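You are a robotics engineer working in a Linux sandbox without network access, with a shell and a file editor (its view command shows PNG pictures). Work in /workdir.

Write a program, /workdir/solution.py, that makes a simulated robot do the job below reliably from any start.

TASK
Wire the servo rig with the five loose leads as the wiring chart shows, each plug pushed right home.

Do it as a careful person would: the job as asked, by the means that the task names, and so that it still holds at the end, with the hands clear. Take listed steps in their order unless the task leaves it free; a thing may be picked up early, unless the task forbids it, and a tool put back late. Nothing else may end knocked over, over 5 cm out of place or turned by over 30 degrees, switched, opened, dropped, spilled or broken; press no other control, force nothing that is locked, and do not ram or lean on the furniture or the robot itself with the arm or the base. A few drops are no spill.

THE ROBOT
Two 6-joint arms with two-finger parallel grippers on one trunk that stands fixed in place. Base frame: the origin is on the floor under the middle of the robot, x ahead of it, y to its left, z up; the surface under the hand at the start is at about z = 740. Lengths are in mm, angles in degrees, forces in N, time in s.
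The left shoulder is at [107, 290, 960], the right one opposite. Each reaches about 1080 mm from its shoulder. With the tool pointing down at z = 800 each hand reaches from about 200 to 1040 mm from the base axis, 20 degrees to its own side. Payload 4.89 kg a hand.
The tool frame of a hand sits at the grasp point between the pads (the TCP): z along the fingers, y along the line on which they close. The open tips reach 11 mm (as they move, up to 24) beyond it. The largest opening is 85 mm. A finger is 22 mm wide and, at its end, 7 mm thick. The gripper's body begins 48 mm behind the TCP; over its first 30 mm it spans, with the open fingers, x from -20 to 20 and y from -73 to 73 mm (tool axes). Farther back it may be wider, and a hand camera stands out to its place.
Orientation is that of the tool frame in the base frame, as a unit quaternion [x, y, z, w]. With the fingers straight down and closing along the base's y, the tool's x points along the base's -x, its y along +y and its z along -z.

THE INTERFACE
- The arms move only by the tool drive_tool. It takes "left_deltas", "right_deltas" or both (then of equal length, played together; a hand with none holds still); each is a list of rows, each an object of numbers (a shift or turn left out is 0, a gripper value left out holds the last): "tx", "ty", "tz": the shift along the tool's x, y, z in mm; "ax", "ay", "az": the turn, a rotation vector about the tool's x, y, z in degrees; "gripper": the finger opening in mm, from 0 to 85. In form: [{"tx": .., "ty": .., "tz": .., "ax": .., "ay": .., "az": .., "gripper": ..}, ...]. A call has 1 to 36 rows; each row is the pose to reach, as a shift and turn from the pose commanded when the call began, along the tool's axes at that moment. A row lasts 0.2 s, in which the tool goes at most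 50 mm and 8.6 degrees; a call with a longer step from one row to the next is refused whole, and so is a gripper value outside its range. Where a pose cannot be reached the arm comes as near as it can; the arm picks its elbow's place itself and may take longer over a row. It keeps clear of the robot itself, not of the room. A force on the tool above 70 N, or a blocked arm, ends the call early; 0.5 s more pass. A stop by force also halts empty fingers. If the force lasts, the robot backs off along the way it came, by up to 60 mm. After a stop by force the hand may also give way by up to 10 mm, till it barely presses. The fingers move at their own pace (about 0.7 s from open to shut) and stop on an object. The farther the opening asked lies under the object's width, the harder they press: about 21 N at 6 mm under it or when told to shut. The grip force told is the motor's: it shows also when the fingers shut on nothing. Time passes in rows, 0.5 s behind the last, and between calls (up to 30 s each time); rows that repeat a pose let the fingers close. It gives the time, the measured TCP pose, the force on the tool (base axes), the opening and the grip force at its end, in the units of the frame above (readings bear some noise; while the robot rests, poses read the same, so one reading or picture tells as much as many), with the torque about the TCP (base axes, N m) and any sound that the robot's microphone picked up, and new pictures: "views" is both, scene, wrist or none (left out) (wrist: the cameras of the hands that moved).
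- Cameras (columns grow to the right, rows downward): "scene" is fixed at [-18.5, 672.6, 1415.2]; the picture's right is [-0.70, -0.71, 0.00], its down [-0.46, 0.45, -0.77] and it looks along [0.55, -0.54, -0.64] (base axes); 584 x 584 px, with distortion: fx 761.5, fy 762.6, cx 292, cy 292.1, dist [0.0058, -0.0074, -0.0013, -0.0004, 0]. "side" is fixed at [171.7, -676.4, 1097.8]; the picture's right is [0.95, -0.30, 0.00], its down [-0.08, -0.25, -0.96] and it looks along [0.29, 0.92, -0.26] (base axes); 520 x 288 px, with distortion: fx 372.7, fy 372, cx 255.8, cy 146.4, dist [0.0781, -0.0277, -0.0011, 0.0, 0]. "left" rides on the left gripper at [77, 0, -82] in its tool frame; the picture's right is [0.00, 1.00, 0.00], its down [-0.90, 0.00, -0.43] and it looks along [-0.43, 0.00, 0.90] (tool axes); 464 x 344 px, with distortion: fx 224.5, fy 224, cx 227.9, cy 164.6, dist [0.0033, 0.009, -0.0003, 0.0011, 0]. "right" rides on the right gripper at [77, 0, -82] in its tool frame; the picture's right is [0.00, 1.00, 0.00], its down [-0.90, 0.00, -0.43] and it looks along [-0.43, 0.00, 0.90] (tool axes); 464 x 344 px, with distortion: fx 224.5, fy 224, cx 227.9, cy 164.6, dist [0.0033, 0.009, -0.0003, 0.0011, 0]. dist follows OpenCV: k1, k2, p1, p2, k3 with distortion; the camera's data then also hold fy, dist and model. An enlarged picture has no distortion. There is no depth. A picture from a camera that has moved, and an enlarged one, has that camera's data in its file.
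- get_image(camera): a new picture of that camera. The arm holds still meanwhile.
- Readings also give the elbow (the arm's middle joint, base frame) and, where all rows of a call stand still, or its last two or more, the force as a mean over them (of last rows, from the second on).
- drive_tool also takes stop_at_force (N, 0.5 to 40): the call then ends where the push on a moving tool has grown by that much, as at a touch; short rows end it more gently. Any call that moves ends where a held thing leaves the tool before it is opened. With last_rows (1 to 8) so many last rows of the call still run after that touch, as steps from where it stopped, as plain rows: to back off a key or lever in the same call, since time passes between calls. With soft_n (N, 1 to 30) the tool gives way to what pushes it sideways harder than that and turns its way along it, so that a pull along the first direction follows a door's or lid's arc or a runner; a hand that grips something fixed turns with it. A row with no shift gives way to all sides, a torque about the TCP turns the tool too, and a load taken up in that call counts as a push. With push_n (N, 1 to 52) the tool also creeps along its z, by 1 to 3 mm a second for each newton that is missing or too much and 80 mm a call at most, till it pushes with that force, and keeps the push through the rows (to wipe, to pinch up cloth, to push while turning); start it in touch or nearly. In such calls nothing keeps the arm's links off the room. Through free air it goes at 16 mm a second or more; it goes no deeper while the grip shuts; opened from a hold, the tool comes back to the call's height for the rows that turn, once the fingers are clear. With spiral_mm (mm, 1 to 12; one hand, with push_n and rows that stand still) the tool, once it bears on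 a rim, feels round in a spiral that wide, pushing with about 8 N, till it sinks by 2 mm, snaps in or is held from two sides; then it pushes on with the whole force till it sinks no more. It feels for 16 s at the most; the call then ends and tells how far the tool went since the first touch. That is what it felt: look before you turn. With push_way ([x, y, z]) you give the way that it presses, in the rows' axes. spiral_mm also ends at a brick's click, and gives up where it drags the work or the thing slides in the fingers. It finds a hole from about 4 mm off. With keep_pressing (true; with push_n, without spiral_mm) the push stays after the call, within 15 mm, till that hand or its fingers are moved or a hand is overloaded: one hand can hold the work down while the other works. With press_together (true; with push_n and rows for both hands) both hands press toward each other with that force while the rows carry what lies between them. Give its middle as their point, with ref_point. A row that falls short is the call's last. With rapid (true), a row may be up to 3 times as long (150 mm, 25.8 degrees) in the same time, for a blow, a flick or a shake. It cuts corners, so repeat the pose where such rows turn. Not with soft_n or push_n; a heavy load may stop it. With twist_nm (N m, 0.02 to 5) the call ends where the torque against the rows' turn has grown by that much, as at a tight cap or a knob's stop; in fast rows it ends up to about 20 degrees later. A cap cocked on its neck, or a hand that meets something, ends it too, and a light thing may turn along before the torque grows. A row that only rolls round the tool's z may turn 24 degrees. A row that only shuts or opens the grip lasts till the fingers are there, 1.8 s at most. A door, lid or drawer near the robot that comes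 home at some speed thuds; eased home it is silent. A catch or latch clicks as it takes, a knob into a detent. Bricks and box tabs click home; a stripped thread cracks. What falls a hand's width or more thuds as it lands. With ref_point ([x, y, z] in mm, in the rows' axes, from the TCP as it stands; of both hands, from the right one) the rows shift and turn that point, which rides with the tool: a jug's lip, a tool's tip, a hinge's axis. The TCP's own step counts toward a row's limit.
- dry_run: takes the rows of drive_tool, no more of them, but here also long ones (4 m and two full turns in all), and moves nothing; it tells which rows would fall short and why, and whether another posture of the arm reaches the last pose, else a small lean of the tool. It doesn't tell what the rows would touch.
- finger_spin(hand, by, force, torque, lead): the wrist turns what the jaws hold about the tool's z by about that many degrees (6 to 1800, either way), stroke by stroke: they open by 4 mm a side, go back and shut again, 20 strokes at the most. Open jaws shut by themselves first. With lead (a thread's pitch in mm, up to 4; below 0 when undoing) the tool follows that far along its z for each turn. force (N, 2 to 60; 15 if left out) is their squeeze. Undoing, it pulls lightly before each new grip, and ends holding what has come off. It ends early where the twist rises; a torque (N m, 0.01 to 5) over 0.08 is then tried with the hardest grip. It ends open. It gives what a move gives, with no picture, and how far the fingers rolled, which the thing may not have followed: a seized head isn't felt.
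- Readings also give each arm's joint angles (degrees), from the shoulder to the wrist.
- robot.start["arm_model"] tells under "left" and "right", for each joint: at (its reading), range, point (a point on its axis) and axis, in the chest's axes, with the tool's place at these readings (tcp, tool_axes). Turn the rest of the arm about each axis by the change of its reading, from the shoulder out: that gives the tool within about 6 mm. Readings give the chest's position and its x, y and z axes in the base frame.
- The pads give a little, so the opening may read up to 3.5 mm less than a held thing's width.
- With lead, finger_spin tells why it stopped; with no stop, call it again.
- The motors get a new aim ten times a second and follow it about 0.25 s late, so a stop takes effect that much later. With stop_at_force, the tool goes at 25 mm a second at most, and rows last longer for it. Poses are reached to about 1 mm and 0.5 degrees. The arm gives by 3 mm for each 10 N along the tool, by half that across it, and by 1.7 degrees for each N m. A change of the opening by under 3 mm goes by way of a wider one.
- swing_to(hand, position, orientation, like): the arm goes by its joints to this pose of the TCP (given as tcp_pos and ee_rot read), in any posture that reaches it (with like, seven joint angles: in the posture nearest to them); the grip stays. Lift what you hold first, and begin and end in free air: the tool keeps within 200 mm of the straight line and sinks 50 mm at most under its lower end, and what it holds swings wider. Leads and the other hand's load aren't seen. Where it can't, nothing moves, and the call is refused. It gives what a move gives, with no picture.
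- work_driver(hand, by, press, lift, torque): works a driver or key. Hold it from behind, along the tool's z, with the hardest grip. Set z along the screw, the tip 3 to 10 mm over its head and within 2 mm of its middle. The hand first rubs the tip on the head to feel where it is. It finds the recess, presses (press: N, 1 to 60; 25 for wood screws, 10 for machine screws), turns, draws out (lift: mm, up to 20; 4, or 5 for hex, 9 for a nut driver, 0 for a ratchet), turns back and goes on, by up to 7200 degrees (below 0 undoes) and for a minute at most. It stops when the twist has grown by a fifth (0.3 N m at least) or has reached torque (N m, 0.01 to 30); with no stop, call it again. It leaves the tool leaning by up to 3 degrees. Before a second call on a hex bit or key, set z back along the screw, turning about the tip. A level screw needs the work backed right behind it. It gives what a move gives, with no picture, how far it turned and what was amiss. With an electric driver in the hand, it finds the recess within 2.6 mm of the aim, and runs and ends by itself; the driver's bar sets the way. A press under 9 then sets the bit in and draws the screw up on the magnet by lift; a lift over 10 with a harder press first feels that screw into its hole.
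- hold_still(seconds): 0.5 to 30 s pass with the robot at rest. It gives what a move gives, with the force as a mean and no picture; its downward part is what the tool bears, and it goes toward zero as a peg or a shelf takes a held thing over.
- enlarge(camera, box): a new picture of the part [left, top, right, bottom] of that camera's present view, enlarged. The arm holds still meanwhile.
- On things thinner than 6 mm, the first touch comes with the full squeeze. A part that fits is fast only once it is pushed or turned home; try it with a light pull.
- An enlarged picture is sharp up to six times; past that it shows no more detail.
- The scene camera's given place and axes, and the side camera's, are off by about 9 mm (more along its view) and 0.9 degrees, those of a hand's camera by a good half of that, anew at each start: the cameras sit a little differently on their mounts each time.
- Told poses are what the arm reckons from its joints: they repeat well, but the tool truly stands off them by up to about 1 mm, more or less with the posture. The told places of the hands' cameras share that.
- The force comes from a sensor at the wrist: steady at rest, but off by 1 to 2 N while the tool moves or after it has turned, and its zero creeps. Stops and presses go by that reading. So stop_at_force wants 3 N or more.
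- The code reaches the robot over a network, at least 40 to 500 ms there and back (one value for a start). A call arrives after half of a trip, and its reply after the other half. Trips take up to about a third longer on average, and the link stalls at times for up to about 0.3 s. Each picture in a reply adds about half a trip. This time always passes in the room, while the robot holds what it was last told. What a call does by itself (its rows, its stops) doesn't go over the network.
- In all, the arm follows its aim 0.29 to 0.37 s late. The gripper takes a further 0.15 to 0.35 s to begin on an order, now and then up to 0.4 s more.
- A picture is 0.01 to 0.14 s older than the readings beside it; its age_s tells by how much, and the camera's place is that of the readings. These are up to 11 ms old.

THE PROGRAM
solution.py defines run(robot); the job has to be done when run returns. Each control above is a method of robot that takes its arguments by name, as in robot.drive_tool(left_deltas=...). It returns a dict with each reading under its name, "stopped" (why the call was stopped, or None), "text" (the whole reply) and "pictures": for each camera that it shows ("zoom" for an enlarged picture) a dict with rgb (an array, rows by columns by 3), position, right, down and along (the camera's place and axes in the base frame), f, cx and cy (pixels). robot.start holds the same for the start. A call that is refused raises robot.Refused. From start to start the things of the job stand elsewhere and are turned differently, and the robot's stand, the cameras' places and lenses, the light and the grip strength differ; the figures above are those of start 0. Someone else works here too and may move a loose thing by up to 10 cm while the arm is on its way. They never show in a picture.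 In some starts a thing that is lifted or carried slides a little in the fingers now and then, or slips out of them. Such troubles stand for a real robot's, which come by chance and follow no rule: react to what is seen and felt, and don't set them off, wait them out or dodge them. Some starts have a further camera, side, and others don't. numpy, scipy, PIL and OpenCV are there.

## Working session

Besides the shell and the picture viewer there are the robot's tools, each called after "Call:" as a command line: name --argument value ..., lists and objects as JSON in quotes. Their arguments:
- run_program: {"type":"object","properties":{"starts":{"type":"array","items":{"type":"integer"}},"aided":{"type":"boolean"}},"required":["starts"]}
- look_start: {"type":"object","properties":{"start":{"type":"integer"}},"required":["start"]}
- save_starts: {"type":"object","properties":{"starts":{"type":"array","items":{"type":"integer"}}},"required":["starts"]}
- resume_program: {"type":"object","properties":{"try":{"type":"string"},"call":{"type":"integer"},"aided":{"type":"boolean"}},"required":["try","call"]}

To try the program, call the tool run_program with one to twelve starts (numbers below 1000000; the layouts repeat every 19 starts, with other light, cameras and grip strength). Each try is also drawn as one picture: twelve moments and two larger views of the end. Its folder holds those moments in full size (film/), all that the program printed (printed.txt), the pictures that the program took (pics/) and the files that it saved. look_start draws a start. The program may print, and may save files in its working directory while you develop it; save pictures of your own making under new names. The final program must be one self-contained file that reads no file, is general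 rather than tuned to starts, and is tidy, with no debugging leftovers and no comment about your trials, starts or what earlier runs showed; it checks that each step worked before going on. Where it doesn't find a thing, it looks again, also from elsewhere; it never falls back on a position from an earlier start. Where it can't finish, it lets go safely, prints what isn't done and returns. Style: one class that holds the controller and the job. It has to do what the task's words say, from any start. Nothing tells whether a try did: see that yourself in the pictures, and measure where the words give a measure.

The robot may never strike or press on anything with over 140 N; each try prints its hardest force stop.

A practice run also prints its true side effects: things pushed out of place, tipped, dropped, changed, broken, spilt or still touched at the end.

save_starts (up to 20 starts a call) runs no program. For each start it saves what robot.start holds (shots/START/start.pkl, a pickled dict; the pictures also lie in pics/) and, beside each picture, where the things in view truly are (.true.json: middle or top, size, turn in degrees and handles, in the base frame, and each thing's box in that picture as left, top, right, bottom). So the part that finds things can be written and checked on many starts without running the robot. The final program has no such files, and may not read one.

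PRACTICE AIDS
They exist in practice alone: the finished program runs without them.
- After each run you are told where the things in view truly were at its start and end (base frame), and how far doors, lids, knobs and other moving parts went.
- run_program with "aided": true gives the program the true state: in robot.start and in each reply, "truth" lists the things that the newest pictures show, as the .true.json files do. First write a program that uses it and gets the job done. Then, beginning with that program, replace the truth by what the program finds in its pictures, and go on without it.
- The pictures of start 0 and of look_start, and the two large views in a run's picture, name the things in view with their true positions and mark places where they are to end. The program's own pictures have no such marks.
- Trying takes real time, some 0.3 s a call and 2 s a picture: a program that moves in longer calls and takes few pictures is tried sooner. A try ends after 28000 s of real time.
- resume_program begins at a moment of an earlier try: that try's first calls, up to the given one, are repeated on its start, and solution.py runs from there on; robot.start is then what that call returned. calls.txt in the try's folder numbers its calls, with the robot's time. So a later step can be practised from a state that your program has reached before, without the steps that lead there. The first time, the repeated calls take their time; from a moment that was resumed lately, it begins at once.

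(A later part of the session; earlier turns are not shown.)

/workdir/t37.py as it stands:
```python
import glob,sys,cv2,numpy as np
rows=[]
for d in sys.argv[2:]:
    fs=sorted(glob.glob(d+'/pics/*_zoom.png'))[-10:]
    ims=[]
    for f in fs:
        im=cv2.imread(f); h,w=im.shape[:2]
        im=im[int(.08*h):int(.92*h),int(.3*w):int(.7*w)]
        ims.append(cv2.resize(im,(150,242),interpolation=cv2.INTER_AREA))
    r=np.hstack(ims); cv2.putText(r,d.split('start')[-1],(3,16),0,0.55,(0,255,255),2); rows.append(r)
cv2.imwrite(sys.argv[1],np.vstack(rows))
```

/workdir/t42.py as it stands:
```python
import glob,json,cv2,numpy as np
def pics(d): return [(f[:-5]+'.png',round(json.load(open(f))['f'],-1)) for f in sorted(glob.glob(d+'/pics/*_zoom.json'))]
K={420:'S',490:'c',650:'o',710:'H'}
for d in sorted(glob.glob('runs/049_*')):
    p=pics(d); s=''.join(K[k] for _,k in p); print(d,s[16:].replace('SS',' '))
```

View /workdir/v/final_e.png

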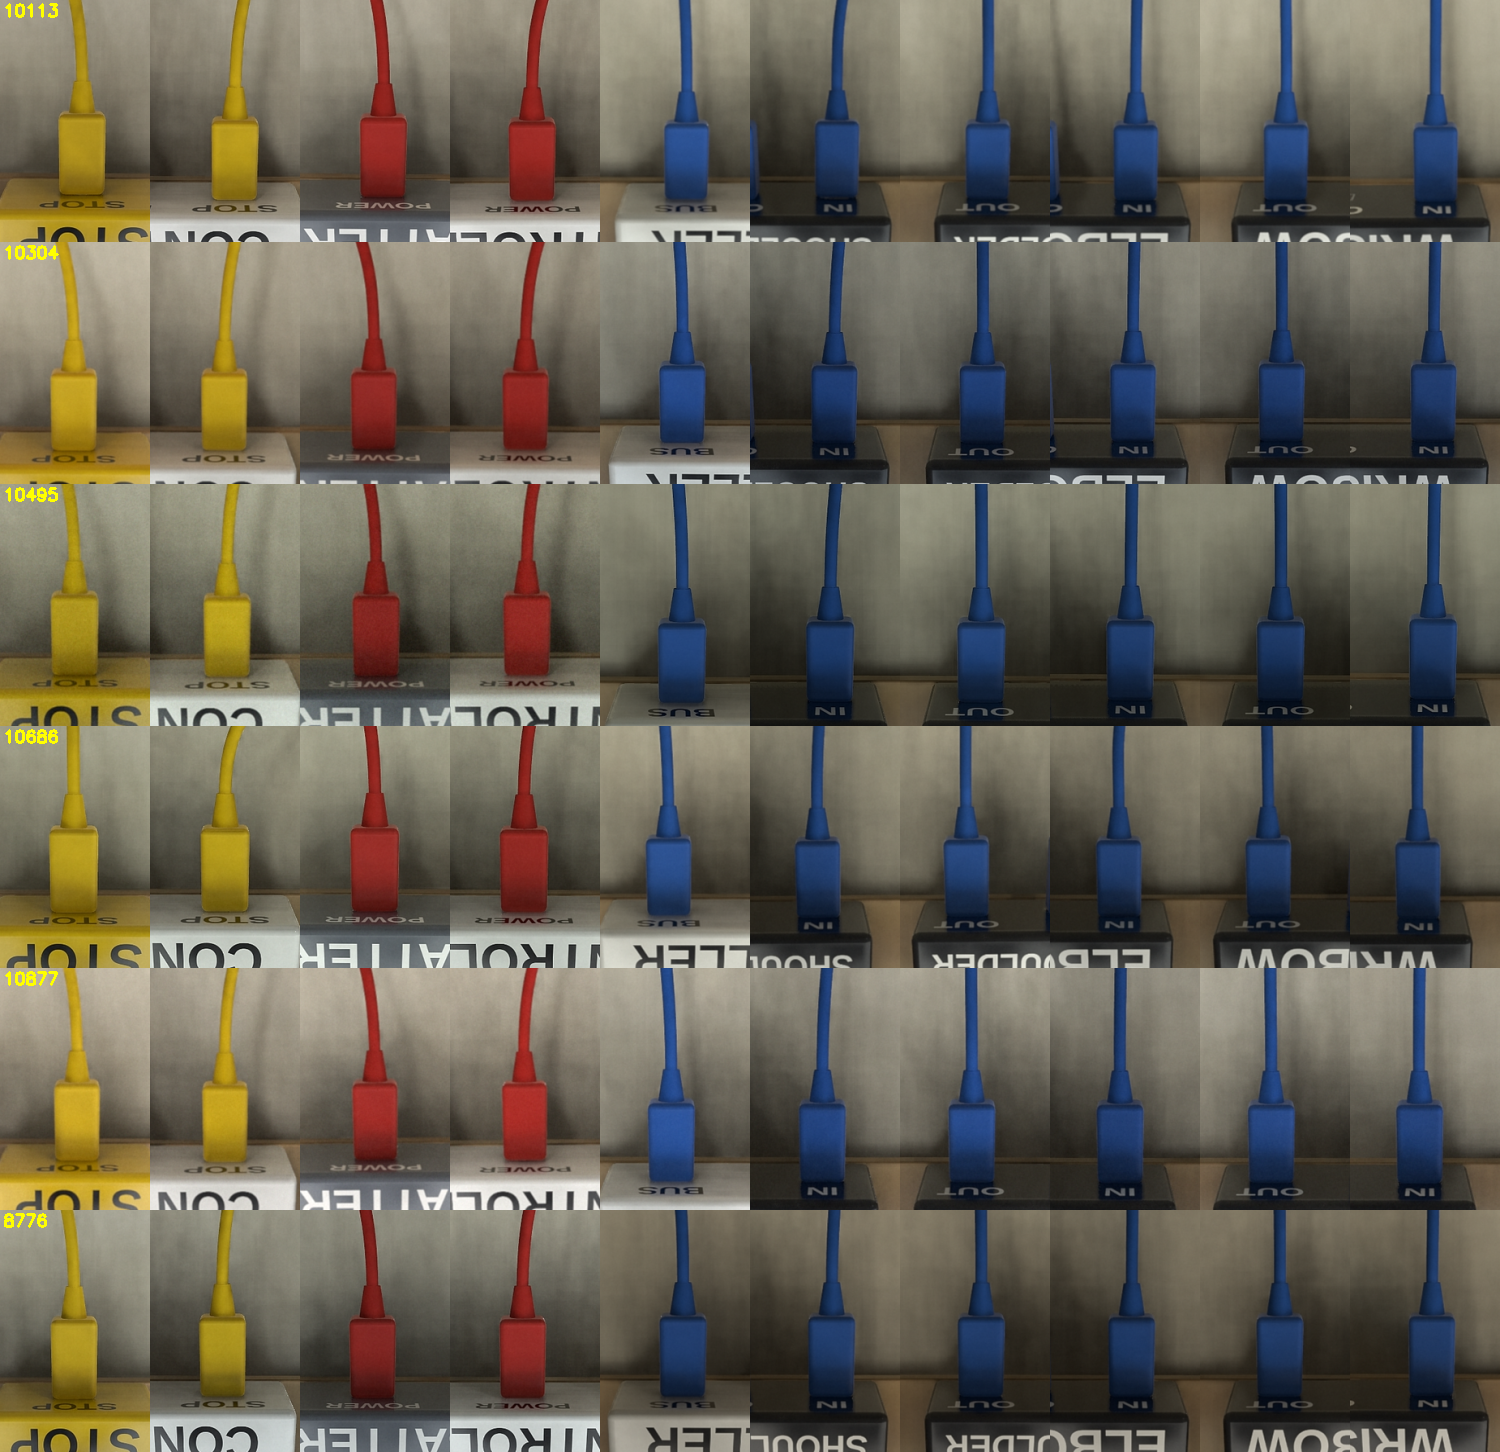

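View /workdir/v/final_f.png

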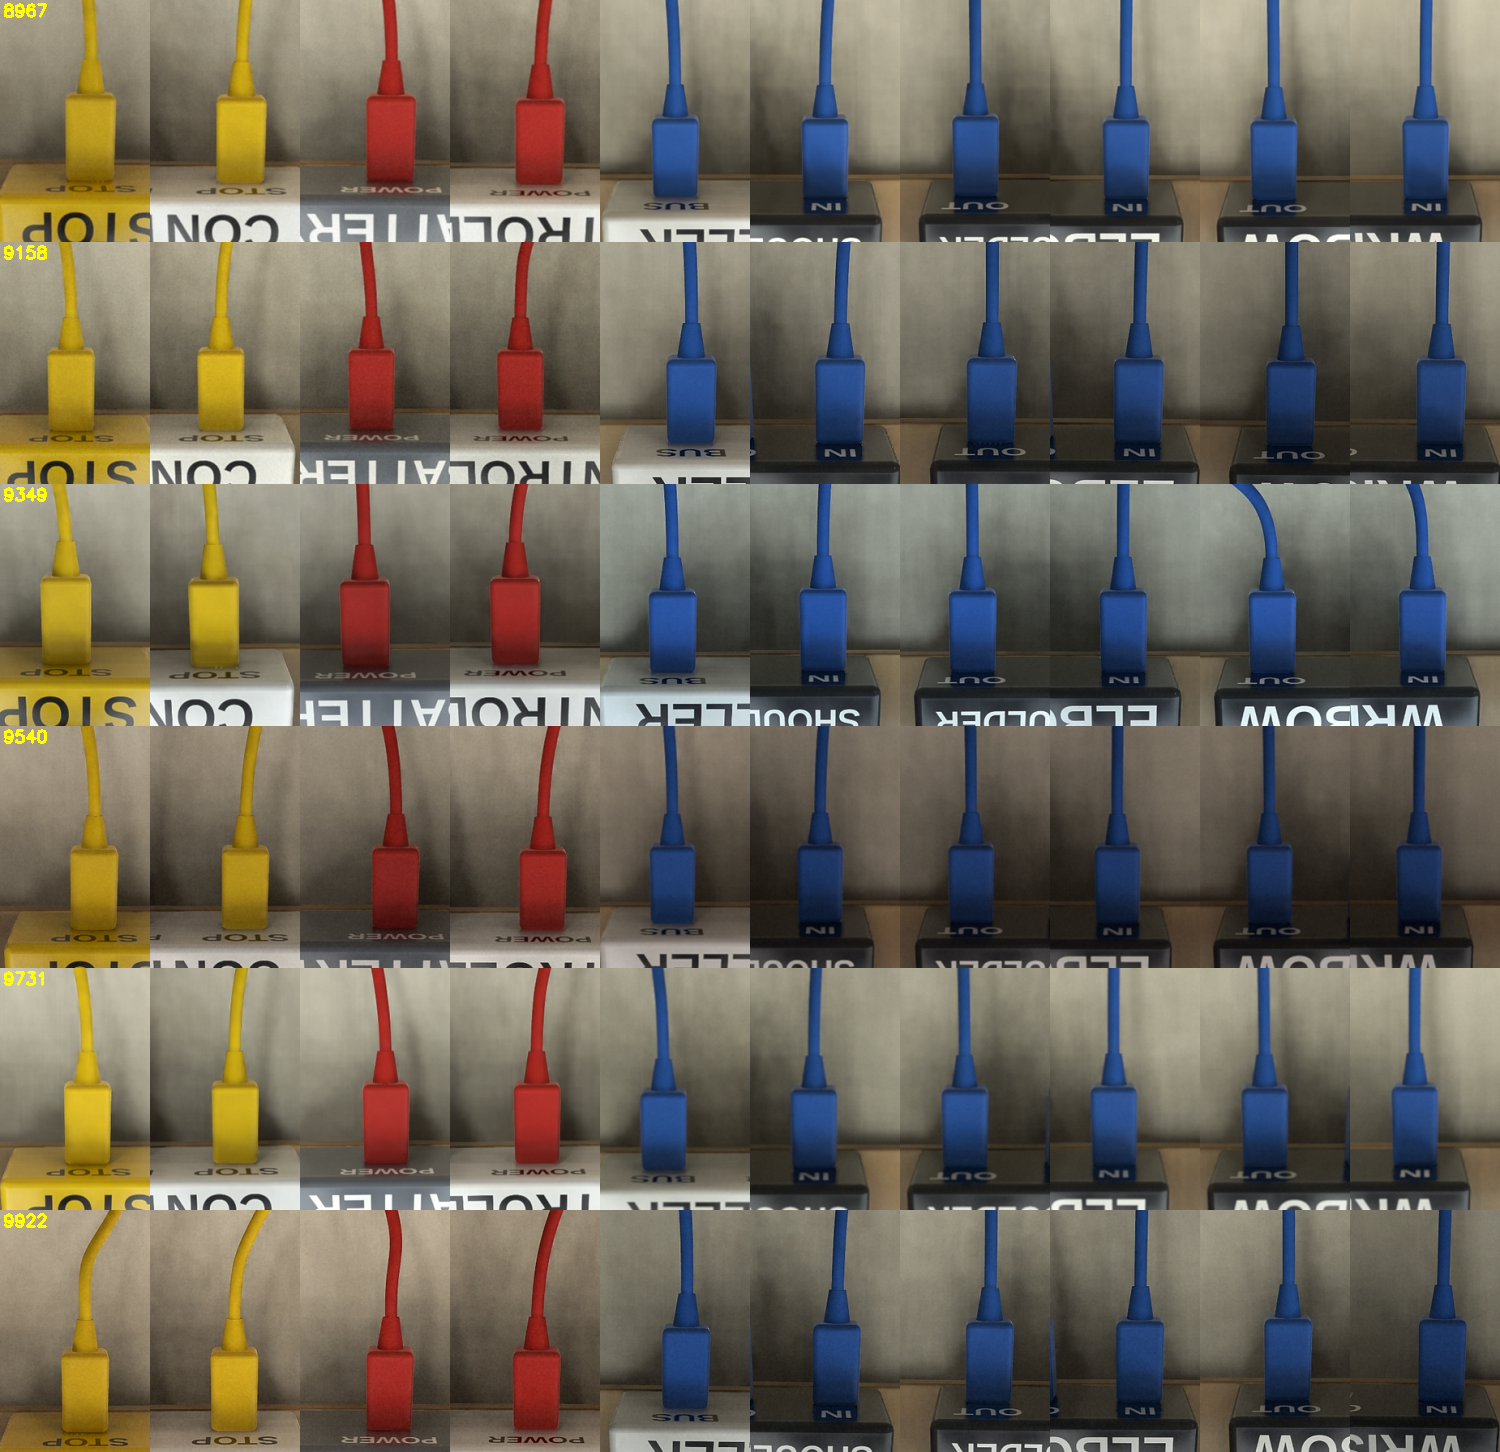

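Call:
run_program --starts '[11068,11259,11450,11641,11832,12023,12214]'

```text
start 11068: the program ran to its end; ended at 647 s after 355 calls; force stops 0; side effects: none; picture: runs/050_start11068/film.png
truly, at the start (base frame, mm): yellow lead middle [462.0, 91.0, 748.0]; yellow plug middle [526.0, 191.0, 747.0], turned -59.0 degrees; yellow plug middle [582.0, 96.0, 747.0], turned -59.0 degrees; red lead middle [399.0, 359.0, 743.0]; red plug middle [494.0, 389.0, 747.0], turned -93.0 degrees; red plug middle [491.0, 319.0, 747.0], turned -93.0 degrees; blue lead middle [363.0, 101.0, 743.0]; blue plug middle [447.0, 154.0, 747.0], turned -78.0 degrees; blue plug middle [461.0, 86.0, 747.0], turned -78.0 degrees; blue lead middle [444.0, -148.0, 743.0]; blue plug middle [520.0, -84.0, 747.0], turned -71.0 degrees; blue plug middle [543.0, -150.0, 747.0], turned -71.0 degrees; blue lead middle [449.0, -295.0, 743.0]; blue plug middle [506.0, -214.0, 747.0], turned -56.0 degrees; blue plug middle [546.0, -272.0, 747.0], turned -56.0 degrees; rig stop button middle [648.0, 385.0, 813.0], slid to -0.0 (shut 0.0, open 5.0)
truly, at the end (base frame, mm): yellow lead middle [500.0, 282.0, 757.0]; yellow plug middle [597.0, 385.0, 770.0], turned -90.0 degrees; yellow plug middle [597.0, 180.0, 770.0], turned -90.0 degrees; red lead middle [509.0, 210.0, 758.0]; red plug middle [597.0, 285.0, 770.0], turned -90.0 degrees; red plug middle [597.0, 135.0, 770.0], turned -90.0 degrees; blue lead middle [506.0, 38.0, 756.0]; blue plug middle [596.0, 90.0, 770.0], turned -90.0 degrees; blue plug middle [596.0, -16.0, 770.0], turned -90.0 degrees; blue lead middle [505.0, -95.0, 756.0]; blue plug middle [596.0, -54.0, 770.0], turned -90.0 degrees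; blue plug middle [596.0, -136.0, 770.0], turned -90.0 degrees; blue lead middle [505.0, -215.0, 756.0]; blue plug middle [596.0, -174.0, 770.0], turned -90.0 degrees; blue plug middle [596.0, -256.0, 770.0], turned -90.0 degrees; rig stop button middle [648.0, 385.0, 813.0], slid to -0.0 (shut 0.0, open 5.0)
truly, parts that move: rig stop button slides from 0 (shut) to 5 (open) mm: -0 at the start, -0 to -0 on the way, -0 at the end
The rig is wired as the chart shows.

start 11259: the program ran to its end; ended at 604 s after 367 calls; force stops 0; side effects: none; picture: runs/050_start11259/film.png
truly, at the start (base frame, mm): yellow lead middle [354.0, 139.0, 743.0]; yellow plug middle [455.0, 206.0, 747.0], turned -84.0 degrees; yellow plug middle [468.0, 96.0, 747.0], turned -84.0 degrees; red lead middle [305.0, 258.0, 743.0]; red plug middle [388.0, 315.0, 747.0], turned -76.0 degrees; red plug middle [405.0, 246.0, 747.0], turned -76.0 degrees; blue lead middle [300.0, -60.0, 743.0]; blue plug middle [356.0, 22.0, 747.0], turned -55.0 degrees; blue plug middle [396.0, -36.0, 747.0], turned -55.0 degrees; blue lead middle [381.0, -98.0, 743.0]; blue plug middle [480.0, -72.0, 747.0], turned -105.0 degrees; blue plug middle [461.0, -139.0, 747.0], turned -105.0 degrees; blue lead middle [275.0, -203.0, 743.0]; blue plug middle [368.0, -168.0, 747.0], turned -90.0 degrees; blue plug middle [368.0, -238.0, 747.0], turned -90.0 degrees; rig stop button middle [548.0, 335.0, 813.0], slid to -0.0 (shut 0.0, open 5.0)
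truly, at the end (base frame, mm): yellow lead middle [399.0, 232.0, 754.0]; yellow plug middle [497.0, 335.0, 770.0], turned -90.0 degrees; yellow plug middle [497.0, 130.0, 770.0], turned -90.0 degrees; red lead middle [409.0, 160.0, 757.0]; red plug middle [497.0, 235.0, 770.0], turned -90.0 degrees; red plug middle [497.0, 85.0, 769.0], turned -90.0 degrees; blue lead middle [406.0, -13.0, 756.0]; blue plug middle [496.0, 40.0, 770.0], turned -90.0 degrees; blue plug middle [496.0, -66.0, 770.0], turned -90.0 degrees; blue lead middle [409.0, -159.0, 756.0]; blue plug middle [496.0, -104.0, 770.0], turned -90.0 degrees; blue plug middle [496.0, -186.0, 770.0], turned -90.0 degrees; blue lead middle [405.0, -265.0, 756.0]; blue plug middle [496.0, -224.0, 770.0], turned -90.0 degrees; blue plug middle [496.0, -306.0, 770.0], turned -90.0 degrees; rig stop button middle [548.0, 335.0, 813.0], slid to -0.0 (shut 0.0, open 5.0)
truly, parts that move: rig stop button slides from 0 (shut) to 5 (open) mm: -0 at the start, -0 to -0 on the way, -0 at the end
The rig is wired as the chart shows.

start 11450: the program ran to its end; ended at 794 s after 384 calls; force stops 0; side effects: none; picture: runs/050_start11450/film.png
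truly, at the start (base frame, mm): yellow lead middle [300.0, 125.0, 744.0]; yellow plug middle [418.0, 149.0, 747.0], turned -106.0 degrees; yellow plug middle [389.0, 42.0, 747.0], turned -106.0 degrees; red lead middle [351.0, 196.0, 743.0]; red plug middle [414.0, 274.0, 747.0], turned -60.0 degrees; red plug middle [449.0, 213.0, 747.0], turned -60.0 degrees; blue lead middle [289.0, -45.0, 743.0]; blue plug middle [378.0, -1.0, 747.0], turned -85.0 degrees; blue plug middle [385.0, -71.0, 747.0], turned -85.0 degrees; blue lead middle [286.0, -221.0, 744.0]; blue plug middle [376.0, -180.0, 747.0], turned -86.0 degrees; blue plug middle [381.0, -250.0, 747.0], turned -86.0 degrees; blue lead middle [327.0, -255.0, 743.0]; blue plug middle [418.0, -216.0, 747.0], turned -87.0 degrees; blue plug middle [422.0, -286.0, 747.0], turned -87.0 degrees; rig stop button middle [548.0, 285.0, 813.0], slid to -0.0 (shut 0.0, open 5.0)
truly, at the end (base frame, mm): yellow lead middle [399.0, 181.0, 754.0]; yellow plug middle [497.0, 285.0, 770.0], turned -90.0 degrees; yellow plug middle [497.0, 80.0, 769.0], turned -90.0 degrees; red lead middle [409.0, 110.0, 758.0]; red plug middle [497.0, 185.0, 770.0], turned -90.0 degrees; red plug middle [497.0, 35.0, 770.0], turned -90.0 degrees; blue lead middle [406.0, -63.0, 756.0]; blue plug middle [496.0, -10.0, 770.0], turned -90.0 degrees; blue plug middle [496.0, -116.0, 770.0], turned -90.0 degrees; blue lead middle [405.0, -195.0, 756.0]; blue plug middle [496.0, -154.0, 770.0], turned -90.0 degrees; blue plug middle [496.0, -236.0, 770.0], turned -90.0 degrees; blue lead middle [405.0, -316.0, 755.0]; blue plug middle [496.0, -274.0, 770.0], turned -90.0 degrees; blue plug middle [496.0, -356.0, 770.0], turned -90.0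 degrees; rig stop button middle [548.0, 285.0, 813.0], slid to -0.0 (shut 0.0, open 5.0)
truly, parts that move: rig stop button slides from 0 (shut) to 5 (open) mm: -0 at the start, -0 to -0 on the way, -0 at the end
The rig is wired as the chart shows.

start 11641: the program ran to its end; ended at 632 s after 377 calls; force stops 0; side effects: none; picture: runs/050_start11641/film.png
truly, at the start (base frame, mm): yellow lead middle [310.0, 115.0, 744.0]; yellow plug middle [411.0, 183.0, 747.0], turned -84.0 degrees; yellow plug middle [424.0, 73.0, 747.0], turned -83.0 degrees; red lead middle [360.0, 314.0, 743.0]; red plug middle [451.0, 356.0, 747.0], turned -86.0 degrees; red plug middle [456.0, 286.0, 747.0], turned -86.0 degrees; blue lead middle [358.0, 44.0, 743.0]; blue plug middle [456.0, 27.0, 747.0], turned -120.0 degrees; blue plug middle [420.0, -33.0, 747.0], turned -120.0 degrees; blue lead middle [327.0, -157.0, 743.0]; blue plug middle [414.0, -109.0, 747.0], turned -82.0 degrees; blue plug middle [424.0, -179.0, 747.0], turned -82.0 degrees; blue lead middle [314.0, -306.0, 743.0]; blue plug middle [387.0, -239.0, 747.0], turned -68.0 degrees; blue plug middle [413.0, -303.0, 747.0], turned -68.0 degrees; rig stop button middle [548.0, 335.0, 813.0], slid to -0.0 (shut 0.0, open 5.0)
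truly, at the end (base frame, mm): yellow lead middle [399.0, 232.0, 754.0]; yellow plug middle [497.0, 335.0, 770.0], turned -90.0 degrees; yellow plug middle [497.0, 130.0, 770.0], turned -90.0 degrees; red lead middle [410.0, 161.0, 756.0]; red plug middle [497.0, 235.0, 770.0], turned -90.0 degrees; red plug middle [497.0, 85.0, 770.0], turned -90.0 degrees; blue lead middle [406.0, -13.0, 756.0]; blue plug middle [496.0, 40.0, 770.0], turned -90.0 degrees; blue plug middle [496.0, -66.0, 770.0], turned -90.0 degrees; blue lead middle [405.0, -146.0, 756.0]; blue plug middle [496.0, -104.0, 770.0], turned -90.0 degrees; blue plug middle [496.0, -186.0, 770.0], turned -90.0 degrees; blue lead middle [405.0, -265.0, 756.0]; blue plug middle [496.0, -224.0, 770.0], turned -90.0 degrees; blue plug middle [496.0, -306.0, 770.0], turned -90.0 degrees; rig stop button middle [548.0, 335.0, 813.0], slid to -0.0 (shut 0.0, open 5.0)
truly, parts that move: rig stop button slides from 0 (shut) to 5 (open) mm: -0 at the start, -0 to -0 on the way, -0 at the end
The rig is wired as the chart shows.

start 11832: the program ran to its end; ended at 569 s after 348 calls; force stops 0; side effects: none; picture: runs/050_start11832/film.png
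truly, at the start (base frame, mm): yellow lead middle [466.0, 113.0, 743.0]; yellow plug middle [556.0, 194.0, 747.0], turned -75.0 degrees; yellow plug middle [584.0, 88.0, 747.0], turned -75.0 degrees; red lead middle [422.0, 293.0, 743.0]; red plug middle [519.0, 316.0, 747.0], turned -98.0 degrees; red plug middle [510.0, 246.0, 747.0], turned -98.0 degrees; blue lead middle [382.0, -55.0, 743.0]; blue plug middle [479.0, -32.0, 747.0], turned -97.0 degrees; blue plug middle [470.0, -102.0, 747.0], turned -97.0 degrees; blue lead middle [461.0, -228.0, 743.0]; blue plug middle [551.0, -193.0, 747.0], turned -85.0 degrees; blue plug middle [557.0, -263.0, 747.0], turned -85.0 degrees; blue lead middle [327.0, -332.0, 743.0]; blue plug middle [400.0, -264.0, 747.0], turned -68.0 degrees; blue plug middle [426.0, -328.0, 747.0], turned -68.0 degrees; rig stop button middle [648.0, 285.0, 813.0], slid to -0.0 (shut 0.0, open 5.0)
truly, at the end (base frame, mm): yellow lead middle [499.0, 181.0, 754.0]; yellow plug middle [597.0, 285.0, 770.0], turned -90.0 degrees; yellow plug middle [597.0, 80.0, 770.0], turned -90.0 degrees; red lead middle [509.0, 110.0, 758.0]; red plug middle [597.0, 185.0, 770.0], turned -90.0 degrees; red plug middle [597.0, 35.0, 770.0], turned -90.0 degrees; blue lead middle [506.0, -62.0, 756.0]; blue plug middle [596.0, -10.0, 770.0], turned -90.0 degrees; blue plug middle [596.0, -116.0, 770.0], turned -90.0 degrees; blue lead middle [505.0, -188.0, 756.0]; blue plug middle [596.0, -154.0, 770.0], turned -90.0 degrees; blue plug middle [596.0, -236.0, 770.0], turned -90.0 degrees; blue lead middle [505.0, -315.0, 756.0]; blue plug middle [596.0, -274.0, 770.0], turned -90.0 degrees; blue plug middle [596.0, -356.0, 770.0], turned -90.0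 degrees; rig stop button middle [648.0, 285.0, 813.0], slid to -0.0 (shut 0.0, open 5.0)
truly, parts that move: rig stop button slides from 0 (shut) to 5 (open) mm: -0 at the start, -0 to -0 on the way, -0 at the end
The rig is wired as the chart shows.

start 12023: the program ran to its end; ended at 715 s after 377 calls; force stops 0; side effects: none; picture: runs/050_start12023/film.png
truly, at the start (base frame, mm): yellow lead middle [333.0, 120.0, 744.0]; yellow plug middle [435.0, 189.0, 747.0], turned -82.0 degrees; yellow plug middle [445.0, 77.0, 747.0], turned -84.0 degrees; red lead middle [379.0, 226.0, 743.0]; red plug middle [435.0, 308.0, 747.0], turned -55.0 degrees; red plug middle [476.0, 251.0, 747.0], turned -55.0 degrees; blue lead middle [354.0, -12.0, 743.0]; blue plug middle [445.0, 29.0, 747.0], turned -86.0 degrees; blue plug middle [450.0, -40.0, 747.0], turned -86.0 degrees; blue lead middle [381.0, -177.0, 743.0]; blue plug middle [469.0, -131.0, 747.0], turned -83.0 degrees; blue plug middle [478.0, -200.0, 747.0], turned -82.0 degrees; blue lead middle [310.0, -339.0, 743.0]; blue plug middle [387.0, -275.0, 747.0], turned -71.0 degrees; blue plug middle [410.0, -342.0, 747.0], turned -71.0 degrees; rig stop button middle [548.0, 335.0, 813.0], slid to -0.0 (shut 0.0, open 5.0)
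truly, at the end (base frame, mm): yellow lead middle [399.0, 231.0, 754.0]; yellow plug middle [497.0, 335.0, 770.0], turned -90.0 degrees; yellow plug middle [497.0, 130.0, 770.0], turned -90.0 degrees; red lead middle [409.0, 160.0, 758.0]; red plug middle [497.0, 235.0, 770.0], turned -90.0 degrees; red plug middle [497.0, 85.0, 770.0], turned -90.0 degrees; blue lead middle [406.0, -13.0, 756.0]; blue plug middle [496.0, 40.0, 770.0], turned -90.0 degrees; blue plug middle [496.0, -66.0, 770.0], turned -90.0 degrees; blue lead middle [405.0, -145.0, 756.0]; blue plug middle [496.0, -104.0, 770.0], turned -90.0 degrees; blue plug middle [496.0, -186.0, 770.0], turned -90.0 degrees; blue lead middle [405.0, -265.0, 756.0]; blue plug middle [496.0, -224.0, 770.0], turned -90.0 degrees; blue plug middle [496.0, -306.0, 770.0], turned -90.0 degrees; rig stop button middle [548.0, 335.0, 813.0], slid to -0.0 (shut 0.0, open 5.0)
truly, parts that move: rig stop button slides from 0 (shut) to 5 (open) mm: -0 at the start, -0 to -0 on the way, -0 at the end
The rig is wired as the chart shows.

start 12214: the program ran to its end; ended at 618 s after 355 calls; force stops 0; side effects: none; picture: runs/050_start12214/film.png
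truly, at the start (base frame, mm): yellow lead middle [348.0, 106.0, 744.0]; yellow plug middle [448.0, 182.0, 747.0], turned -85.0 degrees; yellow plug middle [458.0, 72.0, 747.0], turned -85.0 degrees; red lead middle [356.0, 362.0, 743.0]; red plug middle [449.0, 399.0, 747.0], turned -89.0 degrees; red plug middle [451.0, 329.0, 747.0], turned -89.0 degrees; blue lead middle [252.0, 128.0, 743.0]; blue plug middle [340.0, 174.0, 747.0], turned -83.0 degrees; blue plug middle [349.0, 105.0, 747.0], turned -83.0 degrees; blue lead middle [231.0, -103.0, 743.0]; blue plug middle [298.0, -30.0, 747.0], turned -63.0 degrees; blue plug middle [330.0, -93.0, 747.0], turned -63.0 degrees; blue lead middle [244.0, -221.0, 743.0]; blue plug middle [334.0, -179.0, 747.0], turned -85.0 degrees; blue plug middle [340.0, -248.0, 747.0], turned -85.0 degrees; rig stop button middle [548.0, 385.0, 813.0], slid to -0.0 (shut 0.0, open 5.0)
truly, at the end (base frame, mm): yellow lead middle [400.0, 275.0, 754.0]; yellow plug middle [497.0, 385.0, 770.0], turned -90.0 degrees; yellow plug middle [497.0, 180.0, 770.0], turned -90.0 degrees; red lead middle [410.0, 210.0, 755.0]; red plug middle [497.0, 285.0, 770.0], turned -90.0 degrees; red plug middle [497.0, 135.0, 770.0], turned -90.0 degrees; blue lead middle [406.0, 37.0, 756.0]; blue plug middle [496.0, 90.0, 770.0], turned -90.0 degrees; blue plug middle [496.0, -16.0, 770.0], turned -90.0 degrees; blue lead middle [405.0, -95.0, 756.0]; blue plug middle [496.0, -54.0, 770.0], turned -90.0 degrees; blue plug middle [496.0, -136.0, 770.0], turned -90.0 degrees; blue lead middle [405.0, -215.0, 756.0]; blue plug middle [496.0, -174.0, 770.0], turned -90.0 degrees; blue plug middle [496.0, -256.0, 770.0], turned -90.0 degrees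; rig stop button middle [548.0, 385.0, 813.0], slid to -0.0 (shut 0.0, open 5.0)
truly, parts that move: rig stop button slides from 0 (shut) to 5 (open) mm: -0 at the start, -0 to -0 on the way, -0 at the end
The rig is wired as the chart shows.
```

```bash
cd /workdir; cmp solution.py final_049.py && cmp solution.py runs/050_start12214/solution.py && echo same; cat runs/049_*/printed.txt runs/050_*/printed.txt | sort | uniq -c
sed -i 's#runs/049_\*#runs/050_*#' t42.py; python3 t42.py
python3 t37.py v/final_g0.png $(ls -d runs/050_start*); python3 -c "
import cv2; im=cv2.imread('v/final_g0.png'); cv2.imwrite('v/final_g.png',cv2.resize(im,None,fx=0.75,fy=0.75,interpolation=cv2.INTER_AREA))"
```

```text
same
     19 The rig is wired as the chart shows.
runs/050_start11068  o oHHo oHHo oHHo oHHo oHHo oHHo oHHo oHHo oHHo oHHo oooooooooo
runs/050_start11259  oHHo o oHHo o oHHo oHHo oHHo oHHo oHHo oHHo oHHo oHHo oooooooooo
runs/050_start11450  o o oHHo oHHo oHHo oHHo oHHo oHHo oHHo oHHo o oHHo oHHo oooooooooo
runs/050_start11641  o oHHo oHHo oHHo oHHo oHHo oHHo oHHo oHHo oHHo oHH oHHo oooooooooo
runs/050_start11832  o oHHo oHHo oHHo oHHo oHHo oHHo oHHo oHHo oHHo oHHo oooooooooo
runs/050_start12023  oHHo o o oHHo oHHo oHHo oHHo oHHo oHHo oHHo oHHo oHHo oooooooooo
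runs/050_start12214  o oHHo oHHo oHHo oHHo oHHo oHHo oHHo oHHo oHHo oHHo oooooooooo
```

View /workdir/v/final_g.png

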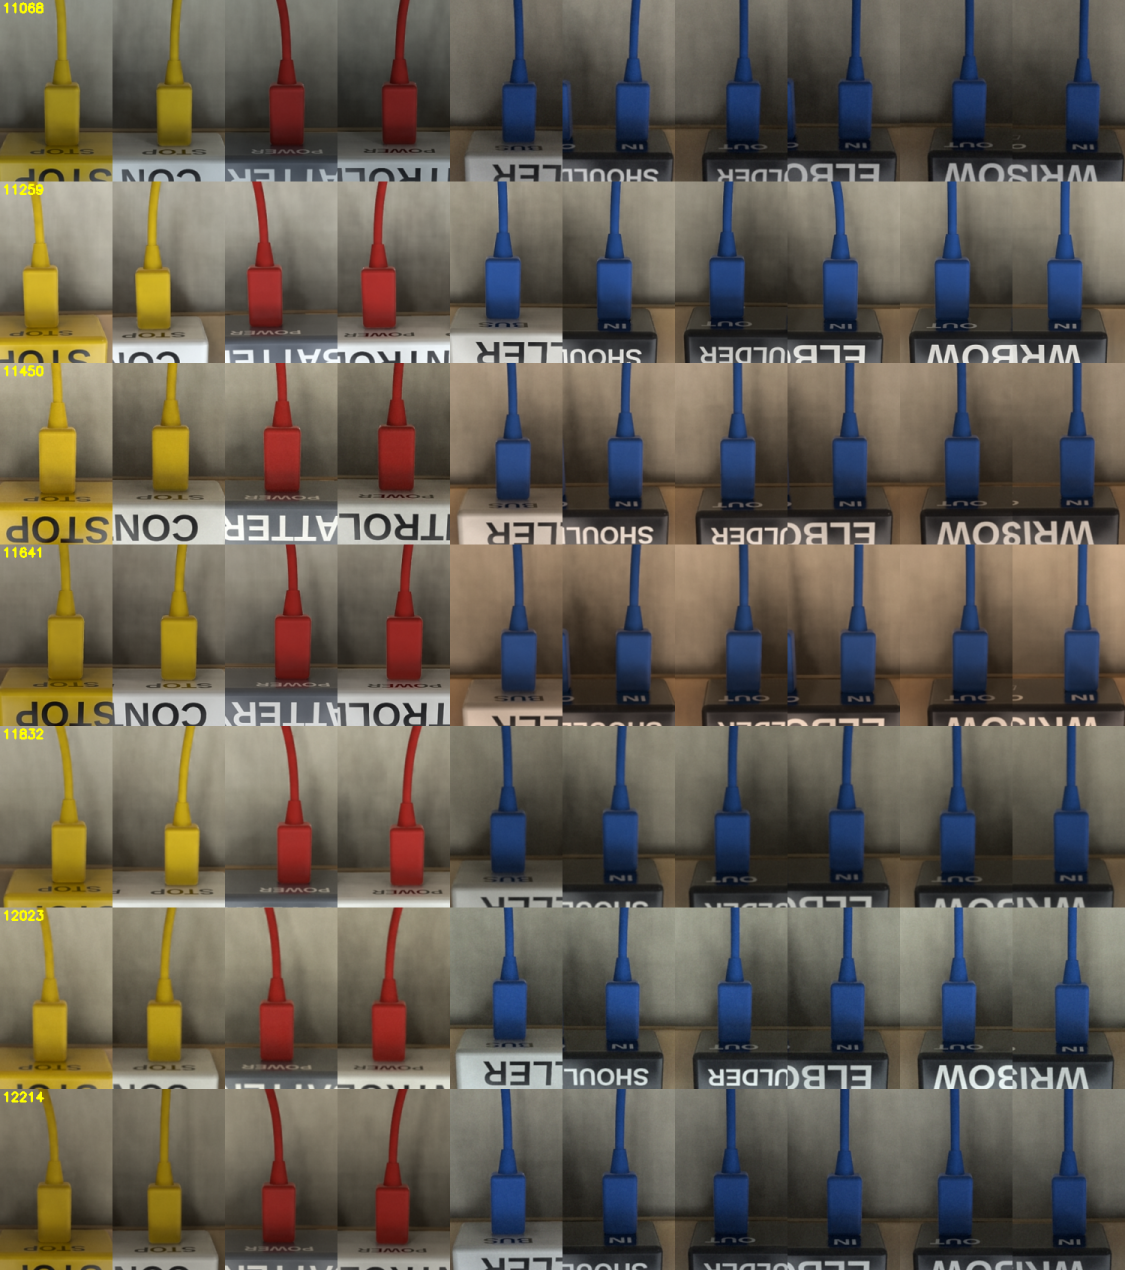

